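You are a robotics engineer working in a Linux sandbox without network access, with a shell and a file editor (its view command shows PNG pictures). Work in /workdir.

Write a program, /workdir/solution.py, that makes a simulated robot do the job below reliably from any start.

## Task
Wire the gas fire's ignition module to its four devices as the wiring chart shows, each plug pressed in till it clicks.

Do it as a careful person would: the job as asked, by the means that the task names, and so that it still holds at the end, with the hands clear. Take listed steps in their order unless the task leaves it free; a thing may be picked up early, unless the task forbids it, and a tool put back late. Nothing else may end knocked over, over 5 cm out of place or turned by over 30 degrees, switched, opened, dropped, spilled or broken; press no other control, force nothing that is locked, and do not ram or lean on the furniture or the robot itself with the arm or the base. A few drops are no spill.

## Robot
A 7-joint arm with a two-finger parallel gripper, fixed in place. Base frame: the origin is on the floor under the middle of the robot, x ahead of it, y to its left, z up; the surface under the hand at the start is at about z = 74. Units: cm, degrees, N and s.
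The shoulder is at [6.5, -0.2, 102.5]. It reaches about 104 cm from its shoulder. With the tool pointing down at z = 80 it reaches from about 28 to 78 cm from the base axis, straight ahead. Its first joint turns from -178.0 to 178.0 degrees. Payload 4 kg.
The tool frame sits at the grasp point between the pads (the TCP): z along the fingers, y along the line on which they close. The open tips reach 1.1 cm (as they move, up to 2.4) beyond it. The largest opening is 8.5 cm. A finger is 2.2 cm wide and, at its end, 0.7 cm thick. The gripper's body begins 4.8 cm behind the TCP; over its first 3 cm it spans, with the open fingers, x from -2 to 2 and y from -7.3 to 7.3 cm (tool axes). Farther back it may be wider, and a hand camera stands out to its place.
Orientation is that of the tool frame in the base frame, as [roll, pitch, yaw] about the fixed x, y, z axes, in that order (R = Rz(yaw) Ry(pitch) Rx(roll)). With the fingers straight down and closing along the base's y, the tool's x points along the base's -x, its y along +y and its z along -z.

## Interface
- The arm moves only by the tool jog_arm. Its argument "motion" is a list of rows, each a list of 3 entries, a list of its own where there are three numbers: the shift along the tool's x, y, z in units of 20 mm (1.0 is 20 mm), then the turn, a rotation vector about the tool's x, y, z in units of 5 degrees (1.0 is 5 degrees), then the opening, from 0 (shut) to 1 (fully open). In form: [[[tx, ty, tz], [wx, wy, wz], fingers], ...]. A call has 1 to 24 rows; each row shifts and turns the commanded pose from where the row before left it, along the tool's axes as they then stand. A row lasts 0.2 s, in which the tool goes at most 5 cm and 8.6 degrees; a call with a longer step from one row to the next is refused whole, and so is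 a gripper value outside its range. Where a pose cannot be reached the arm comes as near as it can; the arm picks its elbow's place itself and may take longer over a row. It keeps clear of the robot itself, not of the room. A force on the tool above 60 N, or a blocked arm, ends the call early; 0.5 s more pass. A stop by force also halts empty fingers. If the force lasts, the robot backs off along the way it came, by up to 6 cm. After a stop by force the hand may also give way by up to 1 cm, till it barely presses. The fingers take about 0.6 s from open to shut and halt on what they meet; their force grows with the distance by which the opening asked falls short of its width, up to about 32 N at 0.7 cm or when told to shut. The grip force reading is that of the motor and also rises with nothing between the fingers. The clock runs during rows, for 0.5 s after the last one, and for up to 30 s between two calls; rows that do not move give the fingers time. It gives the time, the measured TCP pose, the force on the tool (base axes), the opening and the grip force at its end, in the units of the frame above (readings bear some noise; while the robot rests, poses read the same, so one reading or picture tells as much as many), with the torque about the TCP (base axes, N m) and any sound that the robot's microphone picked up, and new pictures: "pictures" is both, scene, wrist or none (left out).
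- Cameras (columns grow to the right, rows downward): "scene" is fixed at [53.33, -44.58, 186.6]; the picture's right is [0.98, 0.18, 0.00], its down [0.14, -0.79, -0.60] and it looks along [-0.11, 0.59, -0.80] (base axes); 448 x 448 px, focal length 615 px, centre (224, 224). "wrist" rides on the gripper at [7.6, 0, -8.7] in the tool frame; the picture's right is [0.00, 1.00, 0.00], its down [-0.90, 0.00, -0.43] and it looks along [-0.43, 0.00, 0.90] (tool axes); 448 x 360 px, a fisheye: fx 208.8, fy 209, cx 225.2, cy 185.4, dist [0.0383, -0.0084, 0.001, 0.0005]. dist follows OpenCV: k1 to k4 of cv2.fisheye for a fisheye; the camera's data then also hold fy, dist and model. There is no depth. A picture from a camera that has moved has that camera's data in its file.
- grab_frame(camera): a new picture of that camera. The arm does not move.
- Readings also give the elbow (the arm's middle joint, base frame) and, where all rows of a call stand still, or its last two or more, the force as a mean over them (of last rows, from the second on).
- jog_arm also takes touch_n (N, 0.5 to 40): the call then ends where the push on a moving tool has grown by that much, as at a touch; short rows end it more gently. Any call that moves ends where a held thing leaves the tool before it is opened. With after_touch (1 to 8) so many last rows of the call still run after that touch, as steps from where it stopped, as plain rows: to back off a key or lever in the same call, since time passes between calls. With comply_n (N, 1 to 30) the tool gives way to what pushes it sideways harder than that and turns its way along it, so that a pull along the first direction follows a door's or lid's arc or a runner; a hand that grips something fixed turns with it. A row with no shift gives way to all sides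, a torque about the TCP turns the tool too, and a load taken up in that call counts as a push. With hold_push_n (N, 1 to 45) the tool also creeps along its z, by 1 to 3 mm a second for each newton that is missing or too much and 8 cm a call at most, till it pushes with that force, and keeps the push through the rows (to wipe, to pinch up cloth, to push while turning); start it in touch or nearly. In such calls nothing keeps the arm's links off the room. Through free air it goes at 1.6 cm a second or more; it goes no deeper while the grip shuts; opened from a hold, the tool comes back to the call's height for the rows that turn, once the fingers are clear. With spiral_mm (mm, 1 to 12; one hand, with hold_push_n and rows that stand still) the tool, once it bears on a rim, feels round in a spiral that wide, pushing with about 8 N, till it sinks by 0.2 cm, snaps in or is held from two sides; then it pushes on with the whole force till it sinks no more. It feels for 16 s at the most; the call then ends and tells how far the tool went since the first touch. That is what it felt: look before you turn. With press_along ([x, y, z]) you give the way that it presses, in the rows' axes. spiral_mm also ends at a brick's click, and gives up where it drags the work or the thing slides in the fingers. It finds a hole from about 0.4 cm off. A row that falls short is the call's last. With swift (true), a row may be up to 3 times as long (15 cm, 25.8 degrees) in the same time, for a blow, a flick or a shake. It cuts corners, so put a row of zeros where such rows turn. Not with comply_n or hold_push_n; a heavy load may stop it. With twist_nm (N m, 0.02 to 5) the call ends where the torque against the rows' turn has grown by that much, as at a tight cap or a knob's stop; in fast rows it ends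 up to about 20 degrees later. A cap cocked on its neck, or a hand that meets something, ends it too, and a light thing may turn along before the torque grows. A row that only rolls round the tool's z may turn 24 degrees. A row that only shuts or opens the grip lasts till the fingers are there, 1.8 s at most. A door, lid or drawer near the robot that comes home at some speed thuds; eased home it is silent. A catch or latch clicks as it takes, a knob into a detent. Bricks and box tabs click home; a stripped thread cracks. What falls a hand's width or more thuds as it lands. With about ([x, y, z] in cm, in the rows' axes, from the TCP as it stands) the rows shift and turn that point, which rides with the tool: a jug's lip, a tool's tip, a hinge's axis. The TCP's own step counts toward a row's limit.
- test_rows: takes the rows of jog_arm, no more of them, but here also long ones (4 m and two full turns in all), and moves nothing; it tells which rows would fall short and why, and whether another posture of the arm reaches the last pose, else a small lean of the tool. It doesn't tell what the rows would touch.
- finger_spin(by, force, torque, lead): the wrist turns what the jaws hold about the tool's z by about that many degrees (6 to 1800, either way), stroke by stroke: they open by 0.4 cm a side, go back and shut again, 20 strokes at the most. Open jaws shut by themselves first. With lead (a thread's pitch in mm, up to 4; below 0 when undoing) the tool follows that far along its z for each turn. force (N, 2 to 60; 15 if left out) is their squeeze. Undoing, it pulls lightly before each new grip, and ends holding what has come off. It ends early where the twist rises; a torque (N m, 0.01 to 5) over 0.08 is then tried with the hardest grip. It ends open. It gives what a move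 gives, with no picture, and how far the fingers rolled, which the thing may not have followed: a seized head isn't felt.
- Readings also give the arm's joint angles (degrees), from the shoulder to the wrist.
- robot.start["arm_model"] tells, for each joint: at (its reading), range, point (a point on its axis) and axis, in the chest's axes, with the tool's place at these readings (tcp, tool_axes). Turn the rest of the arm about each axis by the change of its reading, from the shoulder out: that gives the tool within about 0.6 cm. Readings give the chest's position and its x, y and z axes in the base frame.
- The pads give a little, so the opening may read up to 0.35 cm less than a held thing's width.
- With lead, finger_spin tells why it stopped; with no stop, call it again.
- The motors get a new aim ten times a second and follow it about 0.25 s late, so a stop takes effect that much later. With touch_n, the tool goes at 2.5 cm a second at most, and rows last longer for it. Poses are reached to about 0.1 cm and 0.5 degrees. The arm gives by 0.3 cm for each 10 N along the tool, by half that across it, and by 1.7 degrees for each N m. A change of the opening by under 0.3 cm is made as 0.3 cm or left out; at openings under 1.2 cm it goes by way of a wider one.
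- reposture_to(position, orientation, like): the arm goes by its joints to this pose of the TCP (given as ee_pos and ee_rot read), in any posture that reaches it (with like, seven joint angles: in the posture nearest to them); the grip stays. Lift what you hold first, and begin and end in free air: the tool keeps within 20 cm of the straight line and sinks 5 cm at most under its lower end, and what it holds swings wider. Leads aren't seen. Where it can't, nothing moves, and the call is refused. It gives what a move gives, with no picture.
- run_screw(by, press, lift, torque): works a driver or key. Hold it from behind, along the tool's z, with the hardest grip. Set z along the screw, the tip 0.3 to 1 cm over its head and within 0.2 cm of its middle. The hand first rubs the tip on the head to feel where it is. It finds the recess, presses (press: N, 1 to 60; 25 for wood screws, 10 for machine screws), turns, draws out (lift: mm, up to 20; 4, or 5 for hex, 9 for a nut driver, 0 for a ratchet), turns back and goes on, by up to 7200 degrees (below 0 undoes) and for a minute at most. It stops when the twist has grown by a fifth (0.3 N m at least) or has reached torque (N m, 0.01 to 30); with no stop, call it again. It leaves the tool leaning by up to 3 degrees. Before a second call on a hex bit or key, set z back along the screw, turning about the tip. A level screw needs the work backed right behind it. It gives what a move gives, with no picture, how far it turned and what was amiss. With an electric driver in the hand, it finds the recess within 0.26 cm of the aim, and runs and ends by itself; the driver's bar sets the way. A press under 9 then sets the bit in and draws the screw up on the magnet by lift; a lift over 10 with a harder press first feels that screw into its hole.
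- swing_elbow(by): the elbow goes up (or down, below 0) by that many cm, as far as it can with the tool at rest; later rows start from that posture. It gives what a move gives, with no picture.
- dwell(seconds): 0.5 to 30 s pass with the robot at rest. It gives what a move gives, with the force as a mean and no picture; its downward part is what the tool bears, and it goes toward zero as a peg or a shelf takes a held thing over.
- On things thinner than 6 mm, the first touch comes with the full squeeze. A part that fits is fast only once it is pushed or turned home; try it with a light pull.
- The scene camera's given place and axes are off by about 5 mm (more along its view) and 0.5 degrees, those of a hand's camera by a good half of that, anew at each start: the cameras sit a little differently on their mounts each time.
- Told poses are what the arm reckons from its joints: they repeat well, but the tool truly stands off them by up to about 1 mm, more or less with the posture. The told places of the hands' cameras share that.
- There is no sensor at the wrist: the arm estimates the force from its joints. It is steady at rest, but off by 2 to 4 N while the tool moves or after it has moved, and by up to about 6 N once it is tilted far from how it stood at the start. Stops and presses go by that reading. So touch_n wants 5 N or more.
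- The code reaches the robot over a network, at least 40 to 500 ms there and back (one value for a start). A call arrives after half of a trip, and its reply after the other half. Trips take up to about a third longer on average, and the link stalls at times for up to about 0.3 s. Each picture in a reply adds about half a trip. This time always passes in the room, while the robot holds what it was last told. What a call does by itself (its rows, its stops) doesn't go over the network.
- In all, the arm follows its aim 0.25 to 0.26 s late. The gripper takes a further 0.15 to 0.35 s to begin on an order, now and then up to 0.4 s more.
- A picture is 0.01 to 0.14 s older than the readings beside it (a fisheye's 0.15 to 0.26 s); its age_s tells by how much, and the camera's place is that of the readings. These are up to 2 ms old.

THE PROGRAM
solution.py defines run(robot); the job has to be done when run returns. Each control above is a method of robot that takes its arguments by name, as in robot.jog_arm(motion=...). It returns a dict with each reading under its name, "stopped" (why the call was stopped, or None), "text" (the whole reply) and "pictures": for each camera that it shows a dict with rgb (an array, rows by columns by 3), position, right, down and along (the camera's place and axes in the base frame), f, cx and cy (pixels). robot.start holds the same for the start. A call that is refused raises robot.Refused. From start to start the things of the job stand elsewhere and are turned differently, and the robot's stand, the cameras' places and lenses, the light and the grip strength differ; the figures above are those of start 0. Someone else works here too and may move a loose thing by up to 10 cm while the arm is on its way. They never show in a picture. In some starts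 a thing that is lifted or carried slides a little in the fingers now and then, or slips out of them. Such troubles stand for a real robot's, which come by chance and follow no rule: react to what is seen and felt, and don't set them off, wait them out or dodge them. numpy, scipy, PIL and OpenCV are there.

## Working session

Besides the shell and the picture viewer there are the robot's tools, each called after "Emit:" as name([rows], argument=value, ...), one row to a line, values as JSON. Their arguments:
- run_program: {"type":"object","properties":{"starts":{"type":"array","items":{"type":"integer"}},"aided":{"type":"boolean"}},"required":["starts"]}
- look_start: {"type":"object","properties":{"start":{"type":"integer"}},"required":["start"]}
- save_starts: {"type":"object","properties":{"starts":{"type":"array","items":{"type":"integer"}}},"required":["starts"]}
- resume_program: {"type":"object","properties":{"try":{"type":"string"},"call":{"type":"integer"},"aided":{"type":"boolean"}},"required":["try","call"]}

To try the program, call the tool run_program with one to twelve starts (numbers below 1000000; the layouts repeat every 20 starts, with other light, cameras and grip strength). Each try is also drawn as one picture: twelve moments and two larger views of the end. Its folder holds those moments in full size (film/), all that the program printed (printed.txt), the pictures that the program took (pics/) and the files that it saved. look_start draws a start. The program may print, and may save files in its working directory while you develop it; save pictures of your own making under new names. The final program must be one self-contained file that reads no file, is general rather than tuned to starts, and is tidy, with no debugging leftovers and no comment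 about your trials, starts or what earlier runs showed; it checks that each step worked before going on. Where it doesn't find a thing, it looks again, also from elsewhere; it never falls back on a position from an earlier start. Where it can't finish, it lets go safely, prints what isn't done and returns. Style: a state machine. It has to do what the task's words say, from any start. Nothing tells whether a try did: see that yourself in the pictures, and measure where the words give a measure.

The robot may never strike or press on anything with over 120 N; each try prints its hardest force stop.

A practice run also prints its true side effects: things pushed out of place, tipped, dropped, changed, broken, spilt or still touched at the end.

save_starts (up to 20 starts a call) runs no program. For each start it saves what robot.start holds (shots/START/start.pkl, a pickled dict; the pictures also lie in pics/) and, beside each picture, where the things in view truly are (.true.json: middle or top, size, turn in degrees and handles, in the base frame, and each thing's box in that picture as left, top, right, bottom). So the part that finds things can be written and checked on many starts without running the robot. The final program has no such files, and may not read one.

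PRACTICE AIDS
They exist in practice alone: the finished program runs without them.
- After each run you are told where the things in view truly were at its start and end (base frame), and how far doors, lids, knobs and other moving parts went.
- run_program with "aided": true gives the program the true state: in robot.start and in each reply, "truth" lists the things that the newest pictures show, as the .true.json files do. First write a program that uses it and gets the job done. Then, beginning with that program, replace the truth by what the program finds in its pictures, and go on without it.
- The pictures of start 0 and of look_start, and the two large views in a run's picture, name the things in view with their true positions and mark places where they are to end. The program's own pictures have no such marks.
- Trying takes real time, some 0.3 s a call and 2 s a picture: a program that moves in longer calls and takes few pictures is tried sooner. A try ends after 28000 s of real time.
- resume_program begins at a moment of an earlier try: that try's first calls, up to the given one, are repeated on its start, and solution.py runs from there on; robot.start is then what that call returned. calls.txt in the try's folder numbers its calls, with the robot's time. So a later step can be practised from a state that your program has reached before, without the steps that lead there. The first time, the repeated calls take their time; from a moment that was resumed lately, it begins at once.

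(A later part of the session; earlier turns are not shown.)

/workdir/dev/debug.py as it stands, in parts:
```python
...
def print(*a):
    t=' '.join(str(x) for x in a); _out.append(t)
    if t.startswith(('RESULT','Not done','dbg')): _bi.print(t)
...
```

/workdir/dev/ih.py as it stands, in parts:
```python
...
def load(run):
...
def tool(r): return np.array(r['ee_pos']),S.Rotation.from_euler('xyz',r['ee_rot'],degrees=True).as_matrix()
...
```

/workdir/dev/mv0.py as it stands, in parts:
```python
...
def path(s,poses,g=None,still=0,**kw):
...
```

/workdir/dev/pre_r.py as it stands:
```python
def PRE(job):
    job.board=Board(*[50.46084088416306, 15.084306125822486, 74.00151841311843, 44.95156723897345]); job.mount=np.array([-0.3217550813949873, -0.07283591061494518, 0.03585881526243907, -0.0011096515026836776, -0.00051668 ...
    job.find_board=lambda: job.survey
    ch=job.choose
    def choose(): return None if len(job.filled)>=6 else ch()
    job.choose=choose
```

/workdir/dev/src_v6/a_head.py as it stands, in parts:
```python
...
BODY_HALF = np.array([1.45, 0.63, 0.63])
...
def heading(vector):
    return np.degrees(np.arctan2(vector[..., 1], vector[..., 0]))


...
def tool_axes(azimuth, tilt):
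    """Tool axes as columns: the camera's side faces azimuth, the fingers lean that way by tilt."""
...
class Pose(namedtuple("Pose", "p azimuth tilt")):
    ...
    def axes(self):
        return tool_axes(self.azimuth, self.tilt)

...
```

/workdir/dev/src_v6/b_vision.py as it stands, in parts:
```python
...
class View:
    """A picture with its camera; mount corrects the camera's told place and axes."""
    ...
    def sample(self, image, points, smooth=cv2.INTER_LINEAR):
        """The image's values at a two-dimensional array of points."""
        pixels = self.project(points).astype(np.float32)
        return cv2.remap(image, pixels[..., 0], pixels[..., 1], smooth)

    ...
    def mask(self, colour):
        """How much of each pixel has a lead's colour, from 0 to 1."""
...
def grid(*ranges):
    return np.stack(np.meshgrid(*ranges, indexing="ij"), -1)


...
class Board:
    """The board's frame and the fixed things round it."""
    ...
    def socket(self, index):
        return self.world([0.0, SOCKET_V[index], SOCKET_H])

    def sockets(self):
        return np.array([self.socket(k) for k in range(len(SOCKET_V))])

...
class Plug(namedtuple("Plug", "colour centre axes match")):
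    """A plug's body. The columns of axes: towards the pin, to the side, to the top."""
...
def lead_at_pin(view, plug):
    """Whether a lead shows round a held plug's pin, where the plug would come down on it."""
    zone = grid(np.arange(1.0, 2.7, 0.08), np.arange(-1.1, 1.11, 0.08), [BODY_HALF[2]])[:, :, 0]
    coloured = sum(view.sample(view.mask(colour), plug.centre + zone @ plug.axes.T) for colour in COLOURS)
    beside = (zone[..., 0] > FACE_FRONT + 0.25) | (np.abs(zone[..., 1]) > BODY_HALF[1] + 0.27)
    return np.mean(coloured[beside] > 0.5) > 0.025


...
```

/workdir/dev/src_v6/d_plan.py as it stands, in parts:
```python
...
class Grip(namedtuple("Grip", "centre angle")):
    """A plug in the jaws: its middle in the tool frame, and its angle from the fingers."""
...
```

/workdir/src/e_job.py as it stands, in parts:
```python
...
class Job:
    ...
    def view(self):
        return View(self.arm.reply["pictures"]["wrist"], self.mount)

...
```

```bash
cd /workdir && cat dev/debug.py | head -150; cat dev/mkpre.py; cat dev/pre.py; ls runs | tail -30
```

```text
# ================= dev only
import pickle as _pk, time as _tm, builtins as _bi
_out=[]
def print(*a):
    t=' '.join(str(x) for x in a); _out.append(t)
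    if t.startswith(('RESULT','Not done','dbg')): _bi.print(t)
np.set_printoptions(precision=2, suppress=True, linewidth=200)
class _Log:
    def __init__(s, robot):
        s._r=robot; s.start=robot.start; s.Refused=robot.Refused; s.n=0; s.truth=robot.start.get('truth',[]); s.log=[]; s.state=''
    def __getattr__(s,name):
        f=getattr(s._r,name)
        def call(**kw):
            s.n+=1
            try: r=f(**kw)
            except s.Refused as e: print('      #%d REFUSED %s %s'%(s.n,name,str(e)[:150])); raise
            if r.get('truth'): s.truth=r['truth']
            s.log.append((s.n,name,s.state,{k:v for k,v in kw.items()},{k:v for k,v in r.items() if k!='pictures'},{c:{k:v for k,v in p.items() if k!='rgb'} for c,p in r.get('pictures',{}).items()}))
            if name=='reposture_to': print('      #%d repo'%s.n,np.round(r['joint angles']).astype(int))
            if name=='test_rows':
                if 'row' in str(r.get('would fall short','')): print('      #%d test: %s'%(s.n,r['text'][:140]))
            elif 'ee_pos' in r:
                if r['stopped'] and s.state not in('press','take') and (np.linalg.norm(r['contact_force'])>7 or kw.get('touch_n',99)>7):
                    s._r.grab_frame(camera='scene'); s._r.grab_frame(camera='wrist'); s.n+=2
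                extra=[l for l in r['text'].split('\n') if l.split(':')[0] not in _KNOWN and not l.startswith('stops so far')]
                if VERBOSE or ((extra or r['stopped']) and not (s.state=='press' and all('heard: snap' in l or 'as much as was asked' in l for l in extra))):
                    print('      #%d %s t=%.0f p=%s F=%s w=%.2f J=%s %s'%(s.n,name[:4],r['time'],np.array(r['ee_pos']),np.array(r.get('mean force',r['contact_force'])),r['gripper_width'],np.round(r['joint angles']).astype(int),' | '.join(extra)[:220]))
            return r
        return call
_KNOWN=['time','ee_pos','ee_rot','contact_force','mean force','torque','gripper_width','grip_force','joint angles','elbow','chest position','chest axes',"joints allow a turn about the tool's z of",'pictures']
def _tdir(t):
    y,k=np.radians([t['yaw'],t['tilt']]); return np.array([np.sin(y)*np.sin(k),-np.cos(y)*np.sin(k),-np.cos(k)])
def _near(L,colour,c):
    ts=[t for t in L.truth if t['name']==colour+' plug']
    return min(ts,key=lambda t:np.linalg.norm(t['centre']-c)) if ts else None
def _cmp(job,L,p):
    t=_near(L,p.colour,p.centre); s='%s %s az%.0f dip%.0f m%.2f'%(p.colour[0],job.board.local(p.centre),wrap(heading(p.direction)-job.board.azimuth),p.dip,p.match)
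    if t: s+=' | err %s ang %.0f tilt %s'%(p.centre-t['centre'],np.degrees(np.arccos(np.clip(_tdir(t)@p.direction,-1,1))),t['tilt'])
    return s
def _after(job,L,name):
    b=job.board
    if name=='measure_board': print('  board',b.origin,round(b.azimuth,2),job.mount[:3],np.degrees(job.mount[3:]))
    if name=='survey':
        for p in job.scene.plugs:
            t=_near(L,p.colour,p.centre)
            if VERBOSE or (t and (np.linalg.norm(p.centre-t['centre'])>.35 or _tdir(t)@p.direction<.97)): print('   ',_cmp(job,L,p))
        for t in L.truth:
            if 'plug' in t['name']:
                q=b.local(np.array(t['centre']))
                seated=abs(q[0])<.4 and abs(q[2]-5)<.25 and t['tilt']<5
                if not seated and not any(np.linalg.norm(p.centre-t['centre'])<1 for p in job.scene.plugs): print('    MISSED',t['name'],q,t['yaw'],t['tilt'])
    if name=='survey':
        print('    t=%.0f filled'%job.arm.reply['time'],sorted(job.filled),'loops',{c[0]:'%.0f/%.0f..%.0f'%(b.local(w)[:,2].max(),b.local(w)[:,0].min(),b.local(w)[:,0].max()) for c,w in job.scene.wired.items()},'h',[(t['name'][0],round(t['centre'][2]-79,1),t['tilt']) for t in L.truth if 'plug' in t['name'] and abs(b.local(np.array(t['centre']))[0])<.6 and t['tilt']<30 and (abs(t['centre'][2]-79)>.05 or t['tilt']>3)])
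    if name=='fetch': print('  FETCH',job.route.socket,b.local(job.route.pick.pose.p),'tilt',job.route.pick.pose.tilt,'to',[b.local(p.p) for p in job.route.way],'cost %.1f'%job.route.cost,'w',job.arm.width)
    if name=='carry' and job.way_back:
        w=job.way_back[::-1]; print('    carry',[(b.local(p.point(job.grip.tip)).round().tolist(),round(p.azimuth-b.azimuth)) for p in w[1:]],'room/slack/drag',np.array(job.scene.sweep(job.arm,w,job.plug.colour)) if len(w)>1 else '','maxF',max(round(np.linalg.norm(r['contact_force'])) for n,_,st,_,r,_ in L.log if n>L.first and 'ee_pos' in r))
    if name=='approach' and job.pick is not None and job.seat is not None:
        r=job.route
        print('  SOCKET',r.socket,'try',job.tries[r.socket],_cmp(job,L,job.plug),'cost %.1f'%r.cost)
        print('    pick tilt %.0f open %.1f cost %.1f az %.0f; seat %s az %.0f straight %.0f cost %.1f'%(job.pick.pose.tilt,job.pick.opening,job.pick.cost,job.pick.pose.azimuth-b.azimuth,b.local(job.seat.place)[:2],job.seat.azimuth-b.azimuth,(job.seat.straight or 0)-b.azimuth,job.seat.cost),'ASIDE '+job.plug.colour+' flip %d'%r.flip if r.aside else '')
    if name in('check_grip','aim'):
        a=job.arm; g=job.grip.plug(job.plug.colour,a); t=_near(L,job.plug.colour,g.centre)
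        face=top_face(job.view(),g) if 'wrist' in a.reply.get('pictures',{}) else None
        print('    %s #%d: w %.2f reserve %.2f face %s'%(name,L.n,a.width,job.grip.reserve,face),('true off %s tilt %s'%(g.axes.T@(t['centre']-g.centre),t['tilt']) if t else ''),'lean %.0f'%(job.lean-b.azimuth) if name=='aim' else '')
    if name=='clear_socket' and L.n-L.first>3: print('    SWEPT',L.first,L.n)
    if name=='regrip' and job.tipped: print('    FLATTEN %.2f'%job.tipped,' '.join('%.2f/%.0f'%(r['ee_pos'][2]-74,r.get('mean force',r['contact_force'])[2]) for n,_,st,_,r,_ in L.log if n>L.first and 'ee_pos' in r))
    if name=='press':
        print('    press:',' '.join('%.2f/%.0f%s'%(job.board.socket(job.route.socket)[2]-(np.array(r['ee_pos'])+Rotation.from_euler('xyz',r['ee_rot'],degrees=True).apply(job.grip.tip))[2],r.get('mean force',r['contact_force'])[2],('!' if 'heard' in r['text'] else '')+('s' if r['stopped'] else '')) for n,_,st,_,r,_ in L.log if n>L.first and 'ee_pos' in r))
def run(robot):
    import functools
    L=_Log(robot); job=Job(L); t0=_tm.time()
    def wrapstate(name):
        f=getattr(job,name)
        @functools.wraps(f)
        def g():
            L.state=name; L.first=L.n
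            if VERBOSE or name in('survey','recover'): print('[%s] #%d'%(name,L.n))
            try: return f()
            finally:
                try: _after(job,L,name)
                except Exception as e: print('dbg',repr(e))
        setattr(job,name,g)
    for n in STATES:
        if hasattr(job,n): wrapstate(n)
    try:
        if 'PRE' in globals(): PRE(job)
        job.run()
        if job.board is not None:
            for t in L.truth:
                if 'plug' in t['name']: print('END',t['name'],job.board.local(np.array(t['centre'])),t['tilt'])
    finally:
        _pk.dump(dict(log=L.log,board=None if job.board is None else (*job.board.origin,job.board.azimuth),mount=job.mount),open('log.pkl','wb'))
        print('RESULT filled',len(job.filled),'tries',list(job.tries.values()),'real %.0f'%(_tm.time()-t0))
        open('dbg.txt','w').write('\n'.join(_out)+'\n')
STATES='find_board search_board measure_board read_chart survey choose approach take set_down lean_back regrip carry check_grip aim bring_back press let_go inspect recover finish fetch clear_socket leave'.split()
# mkpre.py RUN call [stop when n filled]: builds solution.py to resume there
import sys,pickle,os; sys.path.insert(0,'/workdir/dev')
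import off,numpy as np; S=off.S
f,call=sys.argv[1],int(sys.argv[2]); stop=int(sys.argv[3]) if len(sys.argv)>3 else 9
D=pickle.load(open(f'/workdir/runs/{f}/log.pkl','rb')); b=S.Board(*D['board']); filled={}; leans={}
for n,name,st,kw,r,p in D['log']:
    if n<=call and 'heard: snap' in r['text']:
        P,A=off.ih.tool(r); k=int(np.argmin(np.linalg.norm(b.sockets()-P-A@[1.9,0,3.8],axis=1))); filled[k]=off.WANT[k]; leans[k]=float(S.heading(A[:,1])+90)
open('/workdir/dev/pre_r.py','w').write(f'''def PRE(job):
    job.board=Board(*{[float(x) for x in D['board']]}); job.mount=np.array({D['mount'].tolist()}); job.filled.update({filled}); job.leans.update({leans})
    job.find_board=lambda: job.survey
    ch=job.choose
    def choose(): return None if len(job.filled)>={stop} else ch()
    job.choose=choose
''')
print(filled); os.system('/workdir/build.sh 0 dev/pre_r.py')
def PRE(job): Job.MAX_TRIES=6
021_start19
021_start25
021_start26
021_start28
021_start34
021_start4
022_start20
022_start22
022_start23
022_start27
022_start29
022_start30
022_start31
022_start32
022_start46
022_start48
022_start57
022_start58
023_start41
023_start44
023_start45
023_start53
023_start54
023_start55
023_start56
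023_start59
023_start66
023_start68
023_start72
023_start77
```

```bash
cd /workdir && cut -c1-230 runs/023_start77/dbg.txt | tail -120
```

```text
      #32 jog_ t=83 p=[ 48.74 -28.7   77.2 ] F=[ 0.13 -0.23 12.78] w=0.72 J=[  12   70   33   81   24   61 -128] stopped in row 3: the held thing left the tool; the commanded pose is now the measured one
    FLATTEN 0.70 2.48/1 3.17/1 3.24/2 3.23/9 3.20/13 3.03/7 2.94/10 2.81/14 2.73/18 2.68/22 2.23/18 2.31/5 2.31/5
    check_grip #40: w 0.86 reserve 2.78 face [ 1.52 -1.79 -0.16] true off [-0.42 -0.09  0.57] tilt 108 
    FLATTEN 0.70 2.38/-0 2.88/1 3.14/0 3.37/2 3.37/9 3.36/14 3.35/19 3.33/25 3.32/31 2.21/15 2.23/1 2.23/0
    check_grip #52: w 1.30 reserve -0.15 face [ 1.51 -1.27  0.02] true off [0.04 0.05 0.07] tilt 89 
      #64 jog_ t=130 p=[ 48.74 -29.41  76.22] F=[ 3.57  2.77 21.29] w=1.15 J=[  12   71   34   80   23   60 -128] stopped in row 3: the held thing left the tool; the commanded pose is now the measured one
    FLATTEN 0.70 2.23/-0 3.17/-0 3.15/0 3.08/3 2.98/9 2.90/13 2.88/17 2.78/21 2.73/26 2.22/21 2.24/1 2.24/0
    check_grip #66: w 0.50 reserve 2.86 face [ 1.51 -1.38 -0.3 ] true off [ 0.02 -0.21  0.07] tilt 93 
    FLATTEN 0.70 2.24/0 3.10/-0 3.17/3 3.17/9 3.16/15 2.86/15 2.64/17 2.44/19 2.46/3 2.45/3
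    check_grip #76: w 1.30 reserve -0.60 face [ 1.5  -1.25  0.05] true off [0.02 0.07 0.07] tilt 90 
    FLATTEN 0.70 
regrip: the plug will not sit well in the jaws
[recover] #76
[survey] #78
    t=166 filled [] loops {} h []
  SOCKET 6 try 2 g [ 15.45 -27.11   0.63] az-149 dip0 m0.87 | err [0.   0.02 0.03] ang 1 tilt 90 cost 3.7
    pick tilt 12 open 3.0 cost 0.5 az -149; seat [ 14.5 -34. ] az -120 straight -193 cost 2.5 
    check_grip #95: w 1.33 reserve 0.84 face [ 1.5  -1.3   0.06] true off [ 0.04 -0.    0.07] tilt 90 
    carry [([12.0, -32.0, 9.0], -123), ([6.0, -18.0, 9.0], -134), ([0.0, -14.0, 5.0], -134)] room/slack/drag [ 1.23 19.69  0.  ] maxF 2
    aim #100: w 1.33 reserve 0.84 face [ 1.5  -1.34  0.02] true off [ 0.1  -0.01  0.03] tilt 1 lean -134
    press: -0.41/0 -0.50/1 0.35/1s 0.35/7 0.44/12 0.70/13 0.93/16! 0.93/23
[survey] #112
    g [ 11.84 -14.1    1.01] az-43 dip13 m0.91 | err [-0.09  0.03  0.01] ang 86 tilt 77
    t=253 filled [6] loops {'g': '14/-0..10'} h []
  SOCKET 5 try 1 g [ 11.84 -14.12   0.98] az-42 dip14 m0.91 | err [-0.09  0.02 -0.02] ang 86 tilt 77 cost 3.0
    pick tilt 0 open 3.0 cost 0.0 az -42; seat [ 17.5 -18. ] az -75 straight 90 cost 2.6 
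    check_grip #129: w 1.33 reserve -0.26 face [ 1.5  -1.27  0.03] true off [0.09 0.1  0.07] tilt 90 
    FLATTEN 0.70 2.44/-2 3.19/-2 3.19/-1 3.18/5 3.10/11 2.82/11 2.62/11 2.34/14 2.37/-1 2.37/-2
    check_grip #139: w 1.30 reserve 1.24 face [ 1.5  -1.35  0.  ] true off [-0.04  0.03  0.07] tilt 90 
    carry [([16.0, -18.0, 4.0], -47), ([6.0, -10.0, 6.0], 66), ([-0.0, -6.0, 5.0], 66)] room/slack/drag [1.62 8.46 0.  ] maxF 4
    aim #144: w 1.33 reserve 1.22 face [ 1.5  -1.41 -0.06] true off [ 0.06 -0.04  0.08] tilt 2 lean 66
    press: -0.50/0 0.46/1s 0.48/8 0.74/9 0.96/11! 0.96/16 0.97/25
[survey] #155
      #163 repo [ -4  -3 -16 122  -1  60 -12]
    t=350 filled [5, 6] loops {'g': '18/-0..7'} h []
  SOCKET 1 try 1 r [15.98  9.65  0.63] az165 dip-0 m0.93 | err [ 0.09 -0.12  0.03] ang 1 tilt 90 cost 2.2
    pick tilt 0 open 3.0 cost 0.0 az 165; seat [20.5 10. ] az 105 straight 134 cost 0.6 
    check_grip #175: w 1.30 reserve 1.64 face [ 1.5  -1.38 -0.02] true off [0.04 0.01 0.07] tilt 90 
    check_grip #178: w 1.30 reserve 0.62 face [ 1.5  -1.38 -0.03] true off [0.04 0.01 0.07] tilt 90 
    carry [([17.0, 13.0, 4.0], 106), ([7.0, 14.0, 9.0], 109), ([-0.0, 14.0, 5.0], 109)] room/slack/drag [ 1.   16.33  0.  ] maxF 4
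    aim #183: w 1.30 reserve 0.66 face [ 1.5  -1.39 -0.05] true off [ 0.06 -0.06  0.06] tilt 4 lean 109
    press: -0.54/-2 0.35/-5s 0.35/4 0.44/11 0.64/12 0.93/12! 0.94/20
[survey] #194
    t=442 filled [1, 5, 6] loops {'r': '9/-0..17', 'g': '18/-0..7'} h []
  SOCKET 2 try 1 b [14.75  4.03  0.63] az23 dip-0 m0.94 | err [ 0.05 -0.04 -0.07] ang 180 tilt 90 cost 2.1
    pick tilt 0 open 3.0 cost 0.6 az 23; seat [22.25  4.04] az 44 straight 0 cost 1.6 ASIDE blue flip 180
[survey] #209
    t=485 filled [1, 5, 6] loops {'r': '9/-1..17', 'g': '18/-0..7'} h []
  SOCKET 2 try 2 r [13.56 -2.18  0.63] az-114 dip0 m0.93 | err [0.05 0.06 0.03] ang 0 tilt 90 cost 2.4
    pick tilt 0 open 3.0 cost 0.0 az -114; seat [14.5 -2. ] az -90 straight -90 cost 1.8 
    check_grip #226: w 1.33 reserve 1.01 face [ 1.5  -1.34  0.03] true off [0.01 0.07 0.07] tilt 90 
    carry [([12.0, -2.0, 4.0], -79), ([0.0, 6.0, 6.0], -35), ([0.0, 6.0, 5.0], -35)] room/slack/drag [ 1.4  15.63  0.  ] maxF 6
    aim #231: w 1.30 reserve 1.01 face [ 1.5  -1.4   0.01] true off [ 0.    0.01 -0.02] tilt 0 lean -35
    press: -0.46/4 0.32/3s 0.33/11 0.45/15 0.54/21 0.90/20! 0.98/24 0.99/32
[survey] #243
    t=562 filled [1, 2, 5, 6] loops {'r': '10/-0..12', 'g': '18/-0..7'} h []
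  SOCKET 0 try 1 b [13.28 15.1   0.63] az17 dip-0 m0.71 | err [ 0.09 -0.07  0.03] ang 180 tilt 90 cost 3.6
    pick tilt 0 open 3.0 cost 0.0 az 17; seat [16. 30.] az -60 straight 140 cost 1.1 ASIDE blue flip -180
[survey] #258
    t=614 filled [1, 2, 5, 6] loops {'r': '10/-0..12', 'g': '18/-0..7'} h []
  SOCKET 0 try 2 b [15.87 30.14  0.63] az141 dip-0 m0.94 | err [ 0.1  -0.13  0.03] ang 0 tilt 90 cost 0.7
    pick tilt 0 open 3.0 cost 0.0 az 141; seat [16. 30.] az 120 straight 140 cost 0.1 
    check_grip #276: w 1.30 reserve 1.43 face [ 1.5  -1.38 -0.04] true off [ 0.04 -0.01  0.07] tilt 90 
    check_grip #279: w 1.33 reserve 0.82 face [ 1.5  -1.34 -0.05] true off [ 0.12 -0.01  0.07] tilt 90 
    carry [([13.0, 30.0, 4.0], 121), ([6.0, 18.0, 6.0], 125), ([-0.0, 22.0, 5.0], 125)] room/slack/drag [ 1.2  21.75  0.  ] maxF 4
    aim #284: w 1.33 reserve 0.74 face [ 1.5  -1.31 -0.02] true off [ 0.09 -0.01  0.01] tilt 1 lean 125
    press: -0.53/-4 0.23/-4s 0.23/2 0.37/7 0.71/6! 0.83/10 0.85/18
[survey] #295
    t=702 filled [0, 1, 2, 5, 6] loops {'r': '10/-0..12', 'b': '9/-1..20', 'g': '18/-0..7'} h []
  SOCKET 3 try 1 b [20.83  4.22  0.63] az-71 dip0 m0.92 | err [ 0.03 -0.06  0.03] ang 0 tilt 90 cost 3.8
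    pick tilt 0 open 3.0 cost 0.0 az -71; seat [20.5 18. ] az -45 straight -90 cost 3.0 
    check_grip #312: w 1.33 reserve 1.15 face [ 1.5  -1.38 -0.  ] true off [-0.1   0.01  0.07] tilt 90 
    carry [([18.0, 15.0, 4.0], -55), ([2.0, 9.0, 12.0], -97), ([-0.0, 2.0, 5.0], -97)] room/slack/drag [ 1.54 14.64  3.81] maxF 4
    aim #317: w 1.33 reserve 1.03 face [ 1.5  -1.31  0.11] true off [0.02 0.04 0.07] tilt 1 lean -97
    SWEPT 317 335
    press: -0.40/2 -0.54/2 0.28/0s 0.28/9 0.38/15 0.49/20 0.67/23 0.73/29! 0.88/33
[survey] #347
    MISSED yellow plug [ 6.18 19.86  1.5 ] -167.0 65
    t=816 filled [0, 1, 2, 3, 5, 6] loops {'r': '10/-4..0', 'b': '9/-0..8', 'g': '16/-1..6'} h [('b', 0.2, 3)]
[survey] #354
    t=846 filled [0, 1, 2, 3, 5, 6] loops {'r': '10/-2..3', 'b': '9/-0..8', 'g': '16/-1..6'} h [('b', 0.2, 3)]
  SOCKET 7 try 1 y [21.35 30.93  0.63] az80 dip-0 m0.92 | err [-0.01 -0.14  0.03] ang 0 tilt 90 cost 12.2
    pick tilt 0 open 3.0 cost 0.0 az 80; seat [ 25. -28.] az -60 straight -114 cost 10.2 
    check_grip #375: w 0.00 reserve -0.05 face None true off [-3.47  1.56  4.57] tilt 90 
check_grip: the plug is not in the jaws
[recover] #375
[survey] #376
      #384 repo [-46   3 -13 117   1  60  32]
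    MISSED blue plug [0.   2.25 5.3 ] -6.0 4
    t=945 filled [0, 1, 2, 3, 5, 6] loops {'r': '11/-4..1', 'b': '9/-0..8', 'g': '16/-1..6'} h [('b', 0.3, 4)]
  SOCKET 7 try 2 y [ 23.12 -21.77   0.63] az-32 dip0 m0.93 | err [-0.01 -0.05  0.03] ang 0 tilt 90 cost 2.9
    pick tilt 0 open 3.0 cost 0.0 az -32; seat [ 22. -36.] az -60 straight -122 cost 2.0 
    check_grip #394: w 1.33 reserve 1.08 face [ 1.5  -1.37 -0.05] true off [-0.01  0.01  0.07] tilt 90 
    carry [([19.0, -36.0, 4.0], -71), ([2.0, -29.0, 6.0], -115), ([0.0, -22.0, 5.0], -115)] room/slack/drag [ 1.47 25.31  0.  ] maxF 4
    aim #399: w 1.33 reserve 0.98 face [ 1.5  -1.33  0.02] true off [ 0.07 -0.02 -0.02] tilt 1 lean -115
    press: -0.53/1 0.33/0s 0.32/6 0.32/11 0.46/16 0.53/20 0.91/19! 0.91/26
[survey] #411
    y [12.34 -2.08  0.67] az70 dip-2 m0.83 | err [ 0.03 -0.04  0.07] ang 161 tilt 90
    MISSED blue plug [0.   2.25 5.3 ] -6.0 4
    t=1032 filled [0, 1, 2, 3, 5, 6, 7] loops {'r': '10/-4..0', 'b': '9/-1..9', 'y': '10/-0..12', 'g': '15/-1..6'} h [('b', 0.3, 4), ('y', 0.1, 2)]
  SOCKET 4 try 1 y [12.34 -2.08  0.63] az70 dip-0 m0.83 | err [ 0.03 -0.04  0.03] ang 161 tilt 90 cost 8.2
    pick tilt 0 open 3.0 cost 0.0 az 70; seat [17.5 -6. ] az 60 straight 90 cost 7.7 
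    check_grip #428: w 1.30 reserve 1.19 face [ 1.5  -1.38 -0.05] true off [ 0.04 -0.02  0.07] tilt 90 
    carry [([17.0, -5.0, 4.0], 50), ([11.0, -10.0, 6.0], 7), ([0.0, -2.0, 5.0], 7)] room/slack/drag [ 1.25 26.69  2.37] maxF 4
    aim #433: w 1.30 reserve 1.22 face [ 1.5  -1.41  0.  ] true off [ 0.05  0.08 -0.01] tilt 1 lean 7
    press: -0.50/4 0.43/10 0.59/14 0.94/13! 0.97/20 0.97/27
[survey] #443
      #451 repo [-47   3 -13 117   0  60  33]
    MISSED blue plug [0.   2.25 5.3 ] -6.0 4
    t=1109 filled [0, 1, 2, 3, 4, 5, 6, 7] loops {'r': '11/-4..0', 'b': '9/-0..8', 'y': '10/0..5', 'g': '15/-1..6'} h [('b', 0.3, 4), ('y', 0.1, 1)]
All eight plugs have clicked home.
END red plug [-0.01 13.55  5.  ] 0
END red plug [-0.    6.35  5.  ] 0
END blue plug [-0.02 22.55  5.  ] 1
END blue plug [0.   2.25 5.3 ] 4
END yellow plug [  0.04 -22.55   5.1 ] 1
END yellow plug [ 0.01 -2.05  5.  ] 1
END green plug [ 0.01 -6.25  5.  ] 0
END green plug [  0.02 -13.45   5.  ] 0
RESULT filled 8 tries [2, 1, 1, 2, 2, 1, 2, 1] real 2427
```

```bash
cd /workdir && cat dev/sw.py; grep -H -B1 -A1 SWEPT runs/02[0-3]_*/dbg.txt | cut -c1-210
```

```text
import sys,glob,re; sys.path.insert(0,'/workdir/dev')
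import ih,cv2,numpy as np; S=ih.S
ims=[]
for d in sorted(glob.glob(f'/workdir/runs/{sys.argv[1]}_*')):
    f=d.split('/')[-1]; txt=''.join(open(x).read() for x in glob.glob(d+'/printed.txt')+glob.glob(d+'/dbg.txt'))
    ns=[int(n) for n in re.findall(r'SWEPT (\d+)',txt)]
    if not ns: continue
    D,out=ih.load(f)
    for n in ns:
        o=next(o for o in out if o['n']>n)
        im=cv2.resize((255*(o['pic']['rgb'][150:240,190:260,::-1]/255.)**.7).astype(np.uint8),None,fx=3.4,fy=3.4,interpolation=cv2.INTER_CUBIC)
        cv2.putText(im,f"{f[9:]} #{o['n']}",(5,20),0,.6,(0,0,255),2); ims.append(im)
while len(ims)%8: ims.append(ims[0]*0)
cv2.imwrite('/workdir/v/a.png',np.vstack([np.hstack(ims[k:k+8]) for k in range(0,len(ims),8)]))
runs/020_start8/dbg.txt-    aim #39: w 1.28 reserve 0.79 face [ 1.5 -1.3  0. ] true off [ 0.09 -0.    0.08] tilt 1 lean -116
runs/020_start8/dbg.txt:    SWEPT 39 57
runs/020_start8/dbg.txt-    press: -0.47/2 0.14/3s 0.14/9 0.21/12 0.32/17 0.40/22 0.46/25 0.87/24! 0.87/30 0.88/36
--
runs/020_start8/dbg.txt-      #174 jog_ t=679 p=[49.59 14.89 81.9 ] F=[-3.1 -0.3  3.1] w=1.28 J=[ 18  49  32  96 -55  74 -28] stopped in row 3: the force on the tool changed by as much as was asked; the command
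runs/020_start8/dbg.txt:    SWEPT 157 175
runs/020_start8/dbg.txt-press: the pin finds no hole
--
runs/020_start8/dbg.txt-    aim #245: w 1.28 reserve 0.52 face [ 1.5  -1.29  0.01] true off [ 0.1   0.03 -0.03] tilt 0 lean -106
runs/020_start8/dbg.txt:    SWEPT 245 263
runs/020_start8/dbg.txt-    press: -0.42/2 -0.55/1 -0.11/3s -0.05/6 0.09/10 0.21/14 0.20/-1 -0.70/2 -0.47/2 -0.18/4s -0.18/10 -0.18/16 0.04/5 -0.40/2 -0.51/3 -0.13/4s -0.14/9 -0.14/15 -0.13/21 -0.15/13 -0.16/7 
--
runs/021_start13/dbg.txt-    aim #265: w 1.28 reserve 0.99 face [ 1.5  -1.24  0.15] true off [-0.03  0.08  0.19] tilt 5 lean -106
runs/021_start13/dbg.txt:    SWEPT 265 283
runs/021_start13/dbg.txt-    press: -0.49/-1 0.38/1s 0.39/6 0.49/10 0.54/16 0.61/21 0.92/23! 0.97/29
--
runs/021_start15/dbg.txt-    aim #263: w 1.32 reserve 0.69 face [ 1.5  -1.3   0.09] true off [0.03 0.06 0.03] tilt 1 lean -102
runs/021_start15/dbg.txt:    SWEPT 263 281
runs/021_start15/dbg.txt-    press: -0.48/-1 0.33/-2s 0.33/5 0.38/11 0.47/16 0.87/14! 0.90/21 0.90/29
--
runs/021_start16/dbg.txt-    aim #273: w 1.32 reserve 0.76 face [ 1.5  -1.31 -0.01] true off [0.07 0.03 0.05] tilt 2 lean -101
runs/021_start16/dbg.txt:    SWEPT 273 291
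runs/021_start16/dbg.txt-    press: -0.53/-0 0.20/0s 0.18/5 0.29/10 0.37/15 0.46/18 0.90/16! 0.90/22 0.91/28
--
runs/021_start17/dbg.txt-    aim #299: w 1.28 reserve 0.98 face [ 1.5  -1.61  0.03] true off [ 0.03  0.05 -0.02] tilt 1 lean -82
runs/021_start17/dbg.txt:    SWEPT 299 309
runs/021_start17/dbg.txt-    press: -0.52/0 0.43/1s 0.43/7 0.55/12 0.80/13 0.97/17! 0.98/26
--
runs/021_start17/dbg.txt-    aim #457: w 1.28 reserve 0.88 face [ 1.5 -1.4 -0. ] true off [ 0.08 -0.05  0.01] tilt 0 lean 7
runs/021_start17/dbg.txt:    SWEPT 457 475
runs/021_start17/dbg.txt-    press: -0.48/-1 0.38/-0s 0.38/6 0.46/11 0.77/11 0.94/15! 0.94/23
--
runs/021_start19/dbg.txt-    aim #285: w 1.33 reserve 1.08 face [ 1.5  -1.38  0.11] true off [ 0.04  0.04 -0.01] tilt 1 lean -66
runs/021_start19/dbg.txt:    SWEPT 285 303
runs/021_start19/dbg.txt-    press: -0.47/-1 0.35/-2s 0.35/5 0.44/9 0.75/9 0.92/11! 0.92/18 0.93/24
--
runs/021_start25/dbg.txt-    aim #271: w 1.28 reserve 0.83 face [ 1.5  -1.3  -0.09] true off [ 0.04 -0.2   0.06] tilt 0 lean -100
runs/021_start25/dbg.txt:    SWEPT 271 289
runs/021_start25/dbg.txt-    press: -0.45/0 0.32/-2s 0.32/6 0.40/12 0.52/17 0.89/14! 0.88/23 0.90/30
--
runs/021_start34/dbg.txt-    aim #253: w 1.29 reserve 1.11 face [ 1.5  -1.42  0.06] true off [0.   0.12 0.16] tilt 1 lean -78
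runs/021_start34/dbg.txt:    SWEPT 253 271
runs/021_start34/dbg.txt-    press: -0.50/-1 0.37/-1s 0.41/5 0.48/9 0.56/13 0.95/13! 1.01/17 1.02/22
--
runs/021_start4/dbg.txt-    aim #248: w 1.31 reserve 1.09 face [ 1.51 -1.26  0.03] true off [ 0.19 -0.06  0.08] tilt 1 lean -96
runs/021_start4/dbg.txt:    SWEPT 248 266
runs/021_start4/dbg.txt-    press: -0.42/-1 0.26/-2s 0.25/4 0.33/9 0.43/14 0.80/11! 0.83/19 0.85/27
--
runs/022_start20/dbg.txt-    aim #281: w 1.29 reserve 1.14 face [ 1.5  -1.44 -0.03] true off [0.   0.01 0.03] tilt 4 lean -104
runs/022_start20/dbg.txt:    SWEPT 281 299
runs/022_start20/dbg.txt-    press: -0.54/-2 0.08/-1s 0.26/4 0.42/7 0.51/11 0.62/18 1.01/14! 1.00/23 1.01/29
--
runs/022_start30/dbg.txt-      #295 jog_ t=736 p=[33.45 -4.81 82.49] F=[ 1.4  2.2 -2.2] w=1.31 J=[-38  34   2 124 -34  51 -22] stopped in row 5: the force on the tool changed by as much as was asked; the comman
runs/022_start30/dbg.txt:    SWEPT 284 302
runs/022_start30/dbg.txt-    press: -0.44/-3 0.11/-3s 0.11/5 0.11/14 0.11/23 0.11/6 -0.17/-4 -0.55/-4 0.09/-4s 0.09/5 0.09/13 0.12/-4 -0.44/-3 0.17/-3s 0.37/-0 0.50/4 0.65/9 0.92/9! 1.03/13 1.03/18
--
runs/022_start31/dbg.txt-    aim #63: w 1.28 reserve 0.90 face [ 1.48 -1.33 -0.08] true off [ 0.04 -0.33 -0.06] tilt 0 lean 109
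runs/022_start31/dbg.txt:    SWEPT 63 81
runs/022_start31/dbg.txt-    press: -0.46/2 -0.03/3s -0.03/10 -0.03/16 -0.03/22 0.23/5 -0.33/0 -0.47/3 -0.04/1s -0.04/8 -0.04/15 -0.05/22 0.03/14 -0.07/2 -0.49/2 -0.01/3s -0.02/10 -0.02/17 -0.01/23 0.21/7 -0.30
--
runs/022_start31/dbg.txt-    aim #284: w 1.32 reserve 0.97 face [ 1.5  -1.32 -0.06] true off [ 0.07 -0.03  0.  ] tilt 1 lean -103
runs/022_start31/dbg.txt:    SWEPT 284 302
runs/022_start31/dbg.txt-    press: -0.46/-0 0.38/-0s 0.38/7 0.58/9 0.85/9! 0.86/17 0.87/25
--
runs/022_start31/dbg.txt-    aim #386: w 1.28 reserve 0.77 face [ 1.5  -1.45 -0.05] true off [-0.04 -0.09  0.22] tilt 1 lean 11
runs/022_start31/dbg.txt:    SWEPT 386 404
runs/022_start31/dbg.txt-    press: -0.55/1 0.43/1s 0.43/7 0.52/12 0.62/17 0.90/17 1.05/18! 1.05/25
--
runs/022_start32/dbg.txt-    aim #352: w 1.32 reserve 0.87 face [ 1.49 -1.3  -0.12] true off [ 0.07 -0.14  0.07] tilt 1 lean -100
runs/022_start32/dbg.txt:    SWEPT 352 370
runs/022_start32/dbg.txt-    press: -0.52/0 -0.51/0 0.35/-1s 0.35/5 0.43/11 0.51/16 0.94/12! 0.95/20 0.95/28
--
runs/022_start46/dbg.txt-      #285 jog_ t=712 p=[ 30.2  -14.73  82.39] F=[ 1.7  1.1 -1. ] w=1.27 J=[-51  36   5 117 -28  57 -17] stopped in row 3: the force on the tool changed by as much as was asked; the com
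runs/022_start46/dbg.txt:    SWEPT 272 290
runs/022_start46/dbg.txt-    press: -0.48/-1 0.36/-2s 0.36/3 0.42/10 0.52/15 0.90/12! 0.94/19 0.94/27
--
runs/022_start57/dbg.txt-    aim #243: w 1.31 reserve 1.10 face [ 1.51 -1.34 -0.09] true off [ 0.1  -0.07  0.04] tilt 1 lean -59
runs/022_start57/dbg.txt:    SWEPT 243 261
runs/022_start57/dbg.txt-    press: -0.47/-0 0.39/1s 0.40/7 0.58/10 0.86/10! 0.87/17 0.92/24
--
runs/023_start41/dbg.txt-    aim #243: w 1.32 reserve 0.93 face [ 1.5  -1.35  0.09] true off [0.03 0.06 0.08] tilt 1 lean -88
runs/023_start41/dbg.txt:    SWEPT 243 261
runs/023_start41/dbg.txt-    press: -0.47/-2 0.28/-1s 0.28/7 0.44/11 0.50/14 0.96/14! 0.96/18 0.96/25
--
runs/023_start44/dbg.txt-    aim #231: w 1.32 reserve 1.11 face [ 1.5  -1.35  0.07] true off [-0.01  0.06  0.04] tilt 0 lean -104
runs/023_start44/dbg.txt:    SWEPT 231 249
runs/023_start44/dbg.txt-    press: -0.52/0 0.42/2s 0.42/6 0.54/11 0.83/12! 0.96/17 0.97/26
--
runs/023_start45/dbg.txt-    aim #285: w 1.27 reserve 0.97 face [ 1.5  -1.37 -0.08] true off [ 0.05 -0.03 -0.03] tilt 1 lean -70
runs/023_start45/dbg.txt:    SWEPT 285 303
runs/023_start45/dbg.txt-    press: -0.52/0 0.31/-2s 0.31/6 0.35/12 0.44/17 0.73/19! 0.91/22 0.91/31
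--
runs/023_start53/dbg.txt-    aim #208: w 1.31 reserve 0.87 face [ 1.5  -1.47  0.05] true off [-0.02 -0.01  0.28] tilt 7 lean 85
runs/023_start53/dbg.txt:    SWEPT 208 226
runs/023_start53/dbg.txt-    press: -0.51/-1 0.11/-0s 0.11/7 0.10/14 0.10/21 0.11/7 -0.20/0 -0.53/-0 0.10/0s 0.11/7 0.10/14 0.11/21 0.09/8 -0.23/1 -0.45/-0 0.15/-1s 0.36/3 0.46/7 0.58/11 0.76/15 0.93/17! 0.99/2
--
runs/023_start53/dbg.txt-    aim #467: w 1.28 reserve 0.61 face [ 1.5  -1.07  0.01] true off [ 0.09 -0.01 -0.  ] tilt 0 lean -106
runs/023_start53/dbg.txt:    SWEPT 467 485
runs/023_start53/dbg.txt-    press: -0.49/-3 0.33/-6s 0.32/1 0.34/8 0.42/12 0.53/16 0.96/15! 0.96/23
--
runs/023_start53/dbg.txt-    aim #616: w 1.31 reserve 1.36 face [ 1.5  -1.56  0.02] true off [0.01 0.06 0.02] tilt 1 lean -87
runs/023_start53/dbg.txt:    SWEPT 616 634
runs/023_start53/dbg.txt-    press: -0.52/-2 0.26/-2s 0.26/2 0.27/8 0.38/11 0.46/16 0.54/20 0.96/17! 0.96/23 1.16/25 1.30/28
--
runs/023_start54/dbg.txt-    aim #257: w 1.29 reserve 0.41 face [ 1.5  -1.36 -0.01] true off [ 0.03 -0.02 -0.05] tilt 4 lean -71
runs/023_start54/dbg.txt:    SWEPT 257 275
runs/023_start54/dbg.txt-    press: -0.46/-1 0.32/1s 0.32/6 0.39/11 0.44/15 0.56/18 0.98/16! 0.97/21 0.98/27
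--
runs/023_start66/dbg.txt-    aim #270: w 1.31 reserve 1.08 face [ 1.5  -0.92 -0.04] true off [-0.07 -0.04  0.03] tilt 1 lean -95
runs/023_start66/dbg.txt:    SWEPT 270 288
runs/023_start66/dbg.txt-    press: -0.44/-1 0.34/-2s 0.35/5 0.44/11 0.53/15 0.95/12! 0.97/20 0.98/27
--
runs/023_start68/dbg.txt-    aim #273: w 1.28 reserve 1.09 face [ 1.5  -1.32  0.03] true off [-0.02  0.02  0.09] tilt 0 lean -114
runs/023_start68/dbg.txt:    SWEPT 273 291
runs/023_start68/dbg.txt-    press: -0.48/-2 0.36/-2s 0.37/3 0.38/9 0.52/13 0.78/14 0.96/17! 0.96/22
--
runs/023_start72/dbg.txt-    aim #287: w 1.29 reserve 1.06 face [ 1.5  -1.4   0.07] true off [-0.   -0.05  0.04] tilt 2 lean -92
runs/023_start72/dbg.txt:    SWEPT 287 305
runs/023_start72/dbg.txt-    press: -0.50/-0 0.46/-1s 0.46/5 0.60/10 0.94/10! 0.98/16 0.98/24
--
runs/023_start77/dbg.txt-    aim #317: w 1.33 reserve 1.03 face [ 1.5  -1.31  0.11] true off [0.02 0.04 0.07] tilt 1 lean -97
runs/023_start77/dbg.txt:    SWEPT 317 335
runs/023_start77/dbg.txt-    press: -0.40/2 -0.54/2 0.28/0s 0.28/9 0.38/15 0.49/20 0.67/23 0.73/29! 0.88/33
```

```bash
cd /workdir && cat dev/off.py; cat dev/ih.py | head -40; ls runs/023_start77/pics | head -20
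```

```text
import sys,time,pickle; sys.path.insert(0,'/workdir/dev')
import ih,cv2,numpy as np; S=ih.S
WANT={s:c for c,row in zip(S.COLOURS,S.CHART_ROWS) for s in row}
class R:
    def __init__(s,k): s.start=pickle.load(open(f'/workdir/shots/{k%20}/start.pkl','rb'))
def arm(f): return S.Arm(R(int(f.split('start')[1])))
_c={}
def load(f):
    if f not in _c: _c[f]=ih.load(f)
    return _c[f]
def surveys(f):
    D,out=load(f); G=[]; last=-9
    for o in out:
        if o['state']!='survey': last=-9; continue
        if o['n']-last>1 or len(G[-1])>=10 or (len(G[-1])==5 and abs(S.Board(*D['board']).local(np.array(o['r']['ee_pos']))[1])<25): G.append([])
        G[-1].append(o); last=o['n']
    return G
def truth(g):
    T={}
    for o in g:
        for t in o['r'].get('truth',[]):
            if 'plug' in t['name']: T[(t['name'].split()[0],tuple(np.round(t['centre'],0)))]=t
    return list(T.values())
def scene(f,n):
    D,out=load(f); b=S.Board(*D['board']); g=next(g for g in surveys(f) if g[0]['n']>=n)
    views=[S.View(o['pic'],D['mount']) for o in g]; T=truth(g)
    filled={s:c for s,c in WANT.items() if any(np.linalg.norm(t['centre']-b.socket(s)-1.5*S.UP)<.5 for t in T)}
    return S.Scene(views,b,filled,{k:b.azimuth+120*np.sign(S.SOCKET_V[k])*(1 if k in(0,1,6,7) else -1) for k in filled}),T
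import sys,pickle,glob,cv2,numpy as np
sys.path.insert(0,'/workdir'); sys.path.insert(0,'/workdir/dev')
import solution as S, lib0
np.set_printoptions(precision=2,suppress=True,linewidth=200)
def load(run):
    d=glob.glob(f'/workdir/runs/{run:03d}_*')[0] if isinstance(run,int) else '/workdir/runs/'+run
    D=pickle.load(open(d+'/log.pkl','rb'))
    files=sorted(glob.glob(d+'/pics/*_wrist.png'))
    pics=[(f,lib0.loadpic(f)) for f in files]
    out=[];k=1
    for n,name,state,kw,r,p in D['log']:
        if 'wrist' in p:
            c=[i for i in range(k,len(pics)) if np.allclose(pics[i][1]['position'],p['wrist']['position'],atol=.011)]
            if not c: continue
            k=c[0]+1
            pic=dict(p['wrist'],rgb=pics[c[0]][1]['rgb'])
            out.append(dict(n=n,state=state,r=r,pic=pic,file=pics[c[0]][0][-13:-10]))
    return D,out
def tool(r): return np.array(r['ee_pos']),S.Rotation.from_euler('xyz',r['ee_rot'],degrees=True).as_matrix()
if __name__=='__main__':
    D,out=load(8); ims=[]
    for o in out:
        if o['state']!='lean_back': continue
        p,A=tool(o['r']); v=S.View(o['pic'],D['mount'])
        t=min([t for t in o['r']['truth'] if 'plug' in t['name']],key=lambda t:np.linalg.norm(t['centre']-p-3*A[:,2]))
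        col=t['name'].split()[0]; d=S._tdir(t)
        g=S.Plug(col,np.array([*t['centre'][:2],74.65]),S.plug_axes(S.heading(d),0),0)
        g=S.fit_plug([v],g,shift=(1,.3,.002),turn=(5,.05,.05),margin=1.3)
        K=7; crop=lambda im:cv2.resize(im[165:265,205:245],None,fx=K,fy=K,interpolation=cv2.INTER_NEAREST)
        a=crop((255*(v.rgb[...,::-1]/255.)**.7).astype(np.uint8)); b=crop(np.dstack([(255*v.mask(col)).astype(np.uint8)]*3))
        C=S.grid([-1,1],[-1,1],[-1,1]).reshape(-1,3)*S.BODY_HALF
        px=(v.project(g.centre+C@g.axes.T)+.5-[205,165])*K
        for im in (a,b):
            for i in range(8):
                for j in range(i):
                    if (C[i]!=C[j]).sum()==1: cv2.line(im,tuple(px[i].astype(int)),tuple(px[j].astype(int)),(255,0,255),1)
            for s in (S.PIN_TIP,S.SLEEVE_END): cv2.circle(im,tuple(((v.project(g.along(s))+.5-[205,165])*K).astype(int)),3,(255,0,255),-1)
        ims.append(np.vstack([a,b])); print(o['file'],g.centre-t['centre'])
    cv2.imwrite('/workdir/v/a.png',np.hstack(ims[:7]))
000_scene.json
000_scene.png
000_wrist.json
000_wrist.png
002_wrist.json
002_wrist.png
004_wrist.json
004_wrist.png
005_wrist.json
005_wrist.png
007_wrist.json
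007_wrist.png
008_wrist.json
008_wrist.png
010_wrist.json
010_wrist.png
011_wrist.json
011_wrist.png
014_wrist.json
014_wrist.png
```

```bash
cd /workdir && cat > dev/sw2.py <<'EOF'
import sys,glob,re,pickle; sys.path.insert(0,'/workdir/dev')
import ih,cv2,numpy as np; S=ih.S
items=[]
for d in sorted(glob.glob('/workdir/runs/02[0-3]_*')):
    f=d.split('/')[-1]
    try: D,out=ih.load(f)
    except Exception as e: print(f,e); continue
    b=S.Board(*D['board'])
    for o in out:
        if o['state']!='clear_socket': continue
        P,A=ih.tool(o['r']); k=int(np.argmin(np.linalg.norm(b.sockets()-P-A@[1.9,0,3.8],axis=1)))
        items.append(dict(f=f,n=o['n'],pic=o['pic'],mount=D['mount'],P=P,A=A,socket=k,board=D['board'],truth=o['r'].get('truth')))
pickle.dump(items,open('/workdir/dev/clear.pkl','wb')); print(len(items))
EOF
timeout 550 python3 dev/sw2.py
```

```text
325
```

```bash
cd /workdir && cat > dev/sw3.py <<'EOF'
import sys,pickle; sys.path.insert(0,'/workdir/dev')
import ih,cv2,numpy as np; S=ih.S
items=pickle.load(open('/workdir/dev/clear.pkl','rb'))
def plug(it):
    b=S.Board(*it['board']); az=S.heading(it['A'][:,1])+90
    return S.Plug('x',b.socket(it['socket'])+2.75*S.UP,S.tool_axes(az,-33.)@S.Grip(np.zeros(3),33.).axes,0)
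if __name__=='__main__':
  ims=[]
  for it in items:
    v=S.View(it['pic'],it['mount']); p=plug(it)
    if not S.lead_at_pin(v,p): continue
    zone=S.grid(np.arange(0.4,3.3,0.02),np.arange(-1.4,1.41,0.02),[S.BODY_HALF[2]])[:,:,0]
    im=v.sample(v.rgb,p.centre+zone@p.axes.T,cv2.INTER_CUBIC)[::-1,::-1,::-1]
    im=np.ascontiguousarray((255*(im/255.)**.7).astype(np.uint8))
    cv2.putText(im,f"{it['f'][1:3]}.{it['f'][9:]} #{it['n']} s{it['socket']}",(2,10),0,.38,(0,0,255),1); ims.append(im)
  print(len(ims))
  while len(ims)%11: ims.append(ims[0]*0)
  cv2.imwrite('/workdir/v/a.png',np.vstack([np.hstack(ims[k:k+11]) for k in range(0,len(ims),11)]))
EOF
python3 dev/sw3.py
```

```text
61
```

View /workdir/v/a.png

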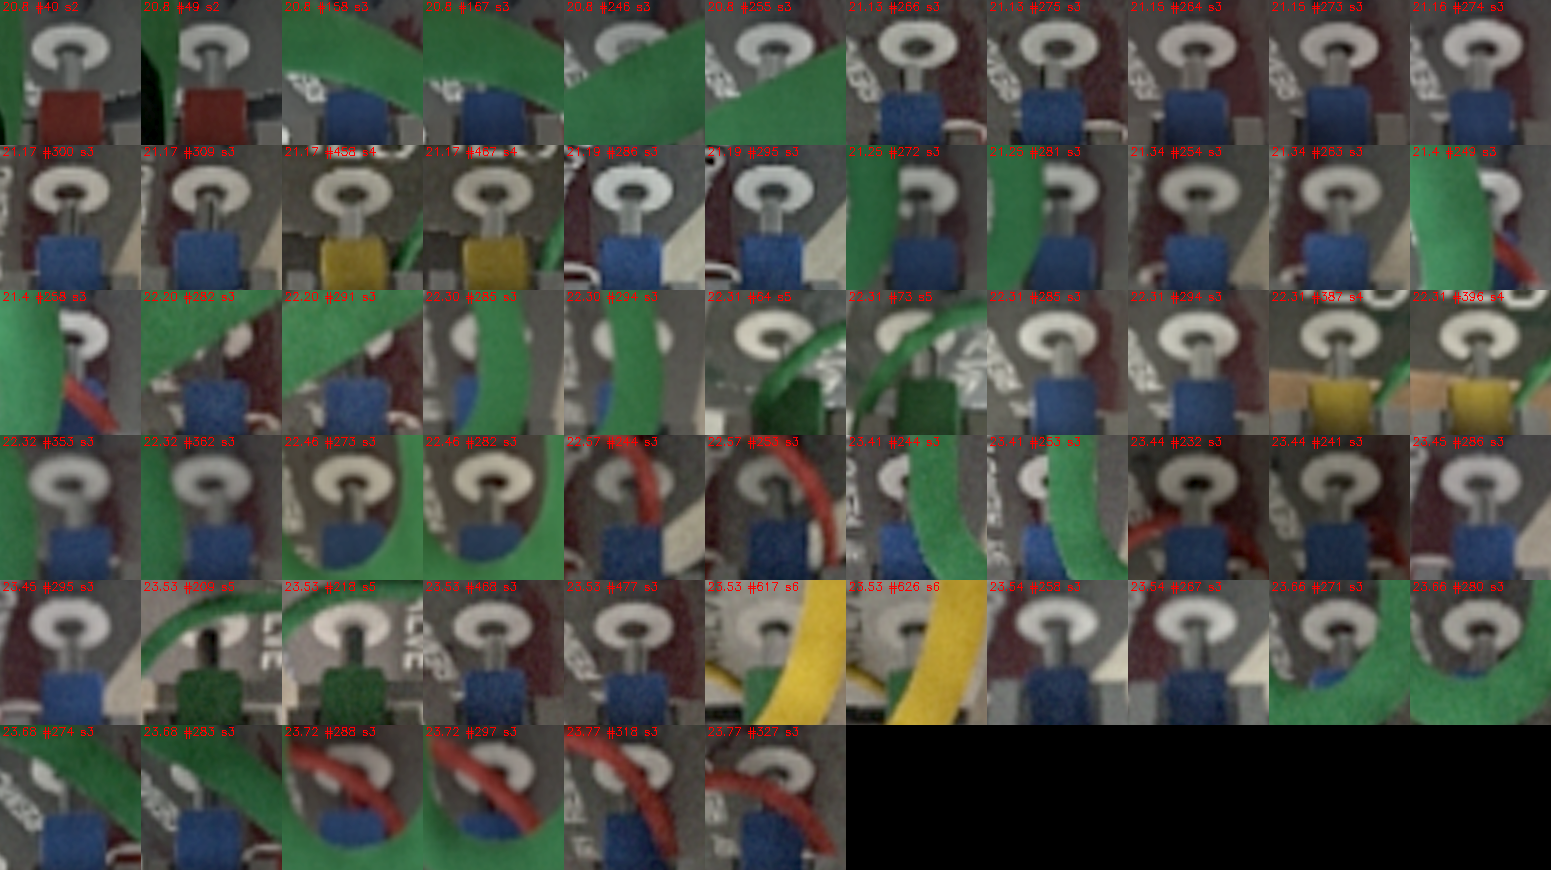

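```bash
cd /workdir && cat > dev/sw4.py <<'EOF'
import sys,pickle; sys.path.insert(0,'/workdir/dev')
import ih,cv2,numpy as np; S=ih.S
from sw3 import items,plug
def score(view,plug):
    step=0.06
    zone=S.grid(np.arange(0.0,4.2,step),np.arange(-2.1,2.11,step),[S.BODY_HALF[2]])[:,:,0]
    near=(np.abs(zone[...,0]-2.3)<0.55)&(np.abs(zone[...,1])<0.6)
    disc=cv2.getStructuringElement(cv2.MORPH_ELLIPSE,(11,11))
    tot=0
    for c in S.COLOURS:
        seen=view.sample(view.mask(c),plug.centre+zone@plug.axes.T)
        thin=cv2.morphologyEx(seen,cv2.MORPH_TOPHAT,disc)
        tot=tot+(thin>0.6)
    return tot[near].mean()
R=[]
for it in items:
    v=S.View(it['pic'],it['mount']); p=plug(it); s=score(v,p)
    R.append((s,it,v,p))
R.sort(key=lambda r:-r[0]); ims=[]
for s,it,v,p in R[:33]:
    zone=S.grid(np.arange(0.4,3.3,0.02),np.arange(-1.4,1.41,0.02),[S.BODY_HALF[2]])[:,:,0]
    im=v.sample(v.rgb,p.centre+zone@p.axes.T,cv2.INTER_CUBIC)[::-1,::-1,::-1]
    im=np.ascontiguousarray((255*(im/255.)**.7).astype(np.uint8))
    cv2.putText(im,f"{it['f'][1:3]}.{it['f'][9:]} #{it['n']} {s:.3f}",(2,10),0,.38,(0,255,255),1); ims.append(im)
cv2.imwrite('/workdir/v/a.png',np.vstack([np.hstack(ims[k:k+11]) for k in range(0,len(ims),11)]))
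EOF
python3 dev/sw4.py
```

```text
(no output)
```

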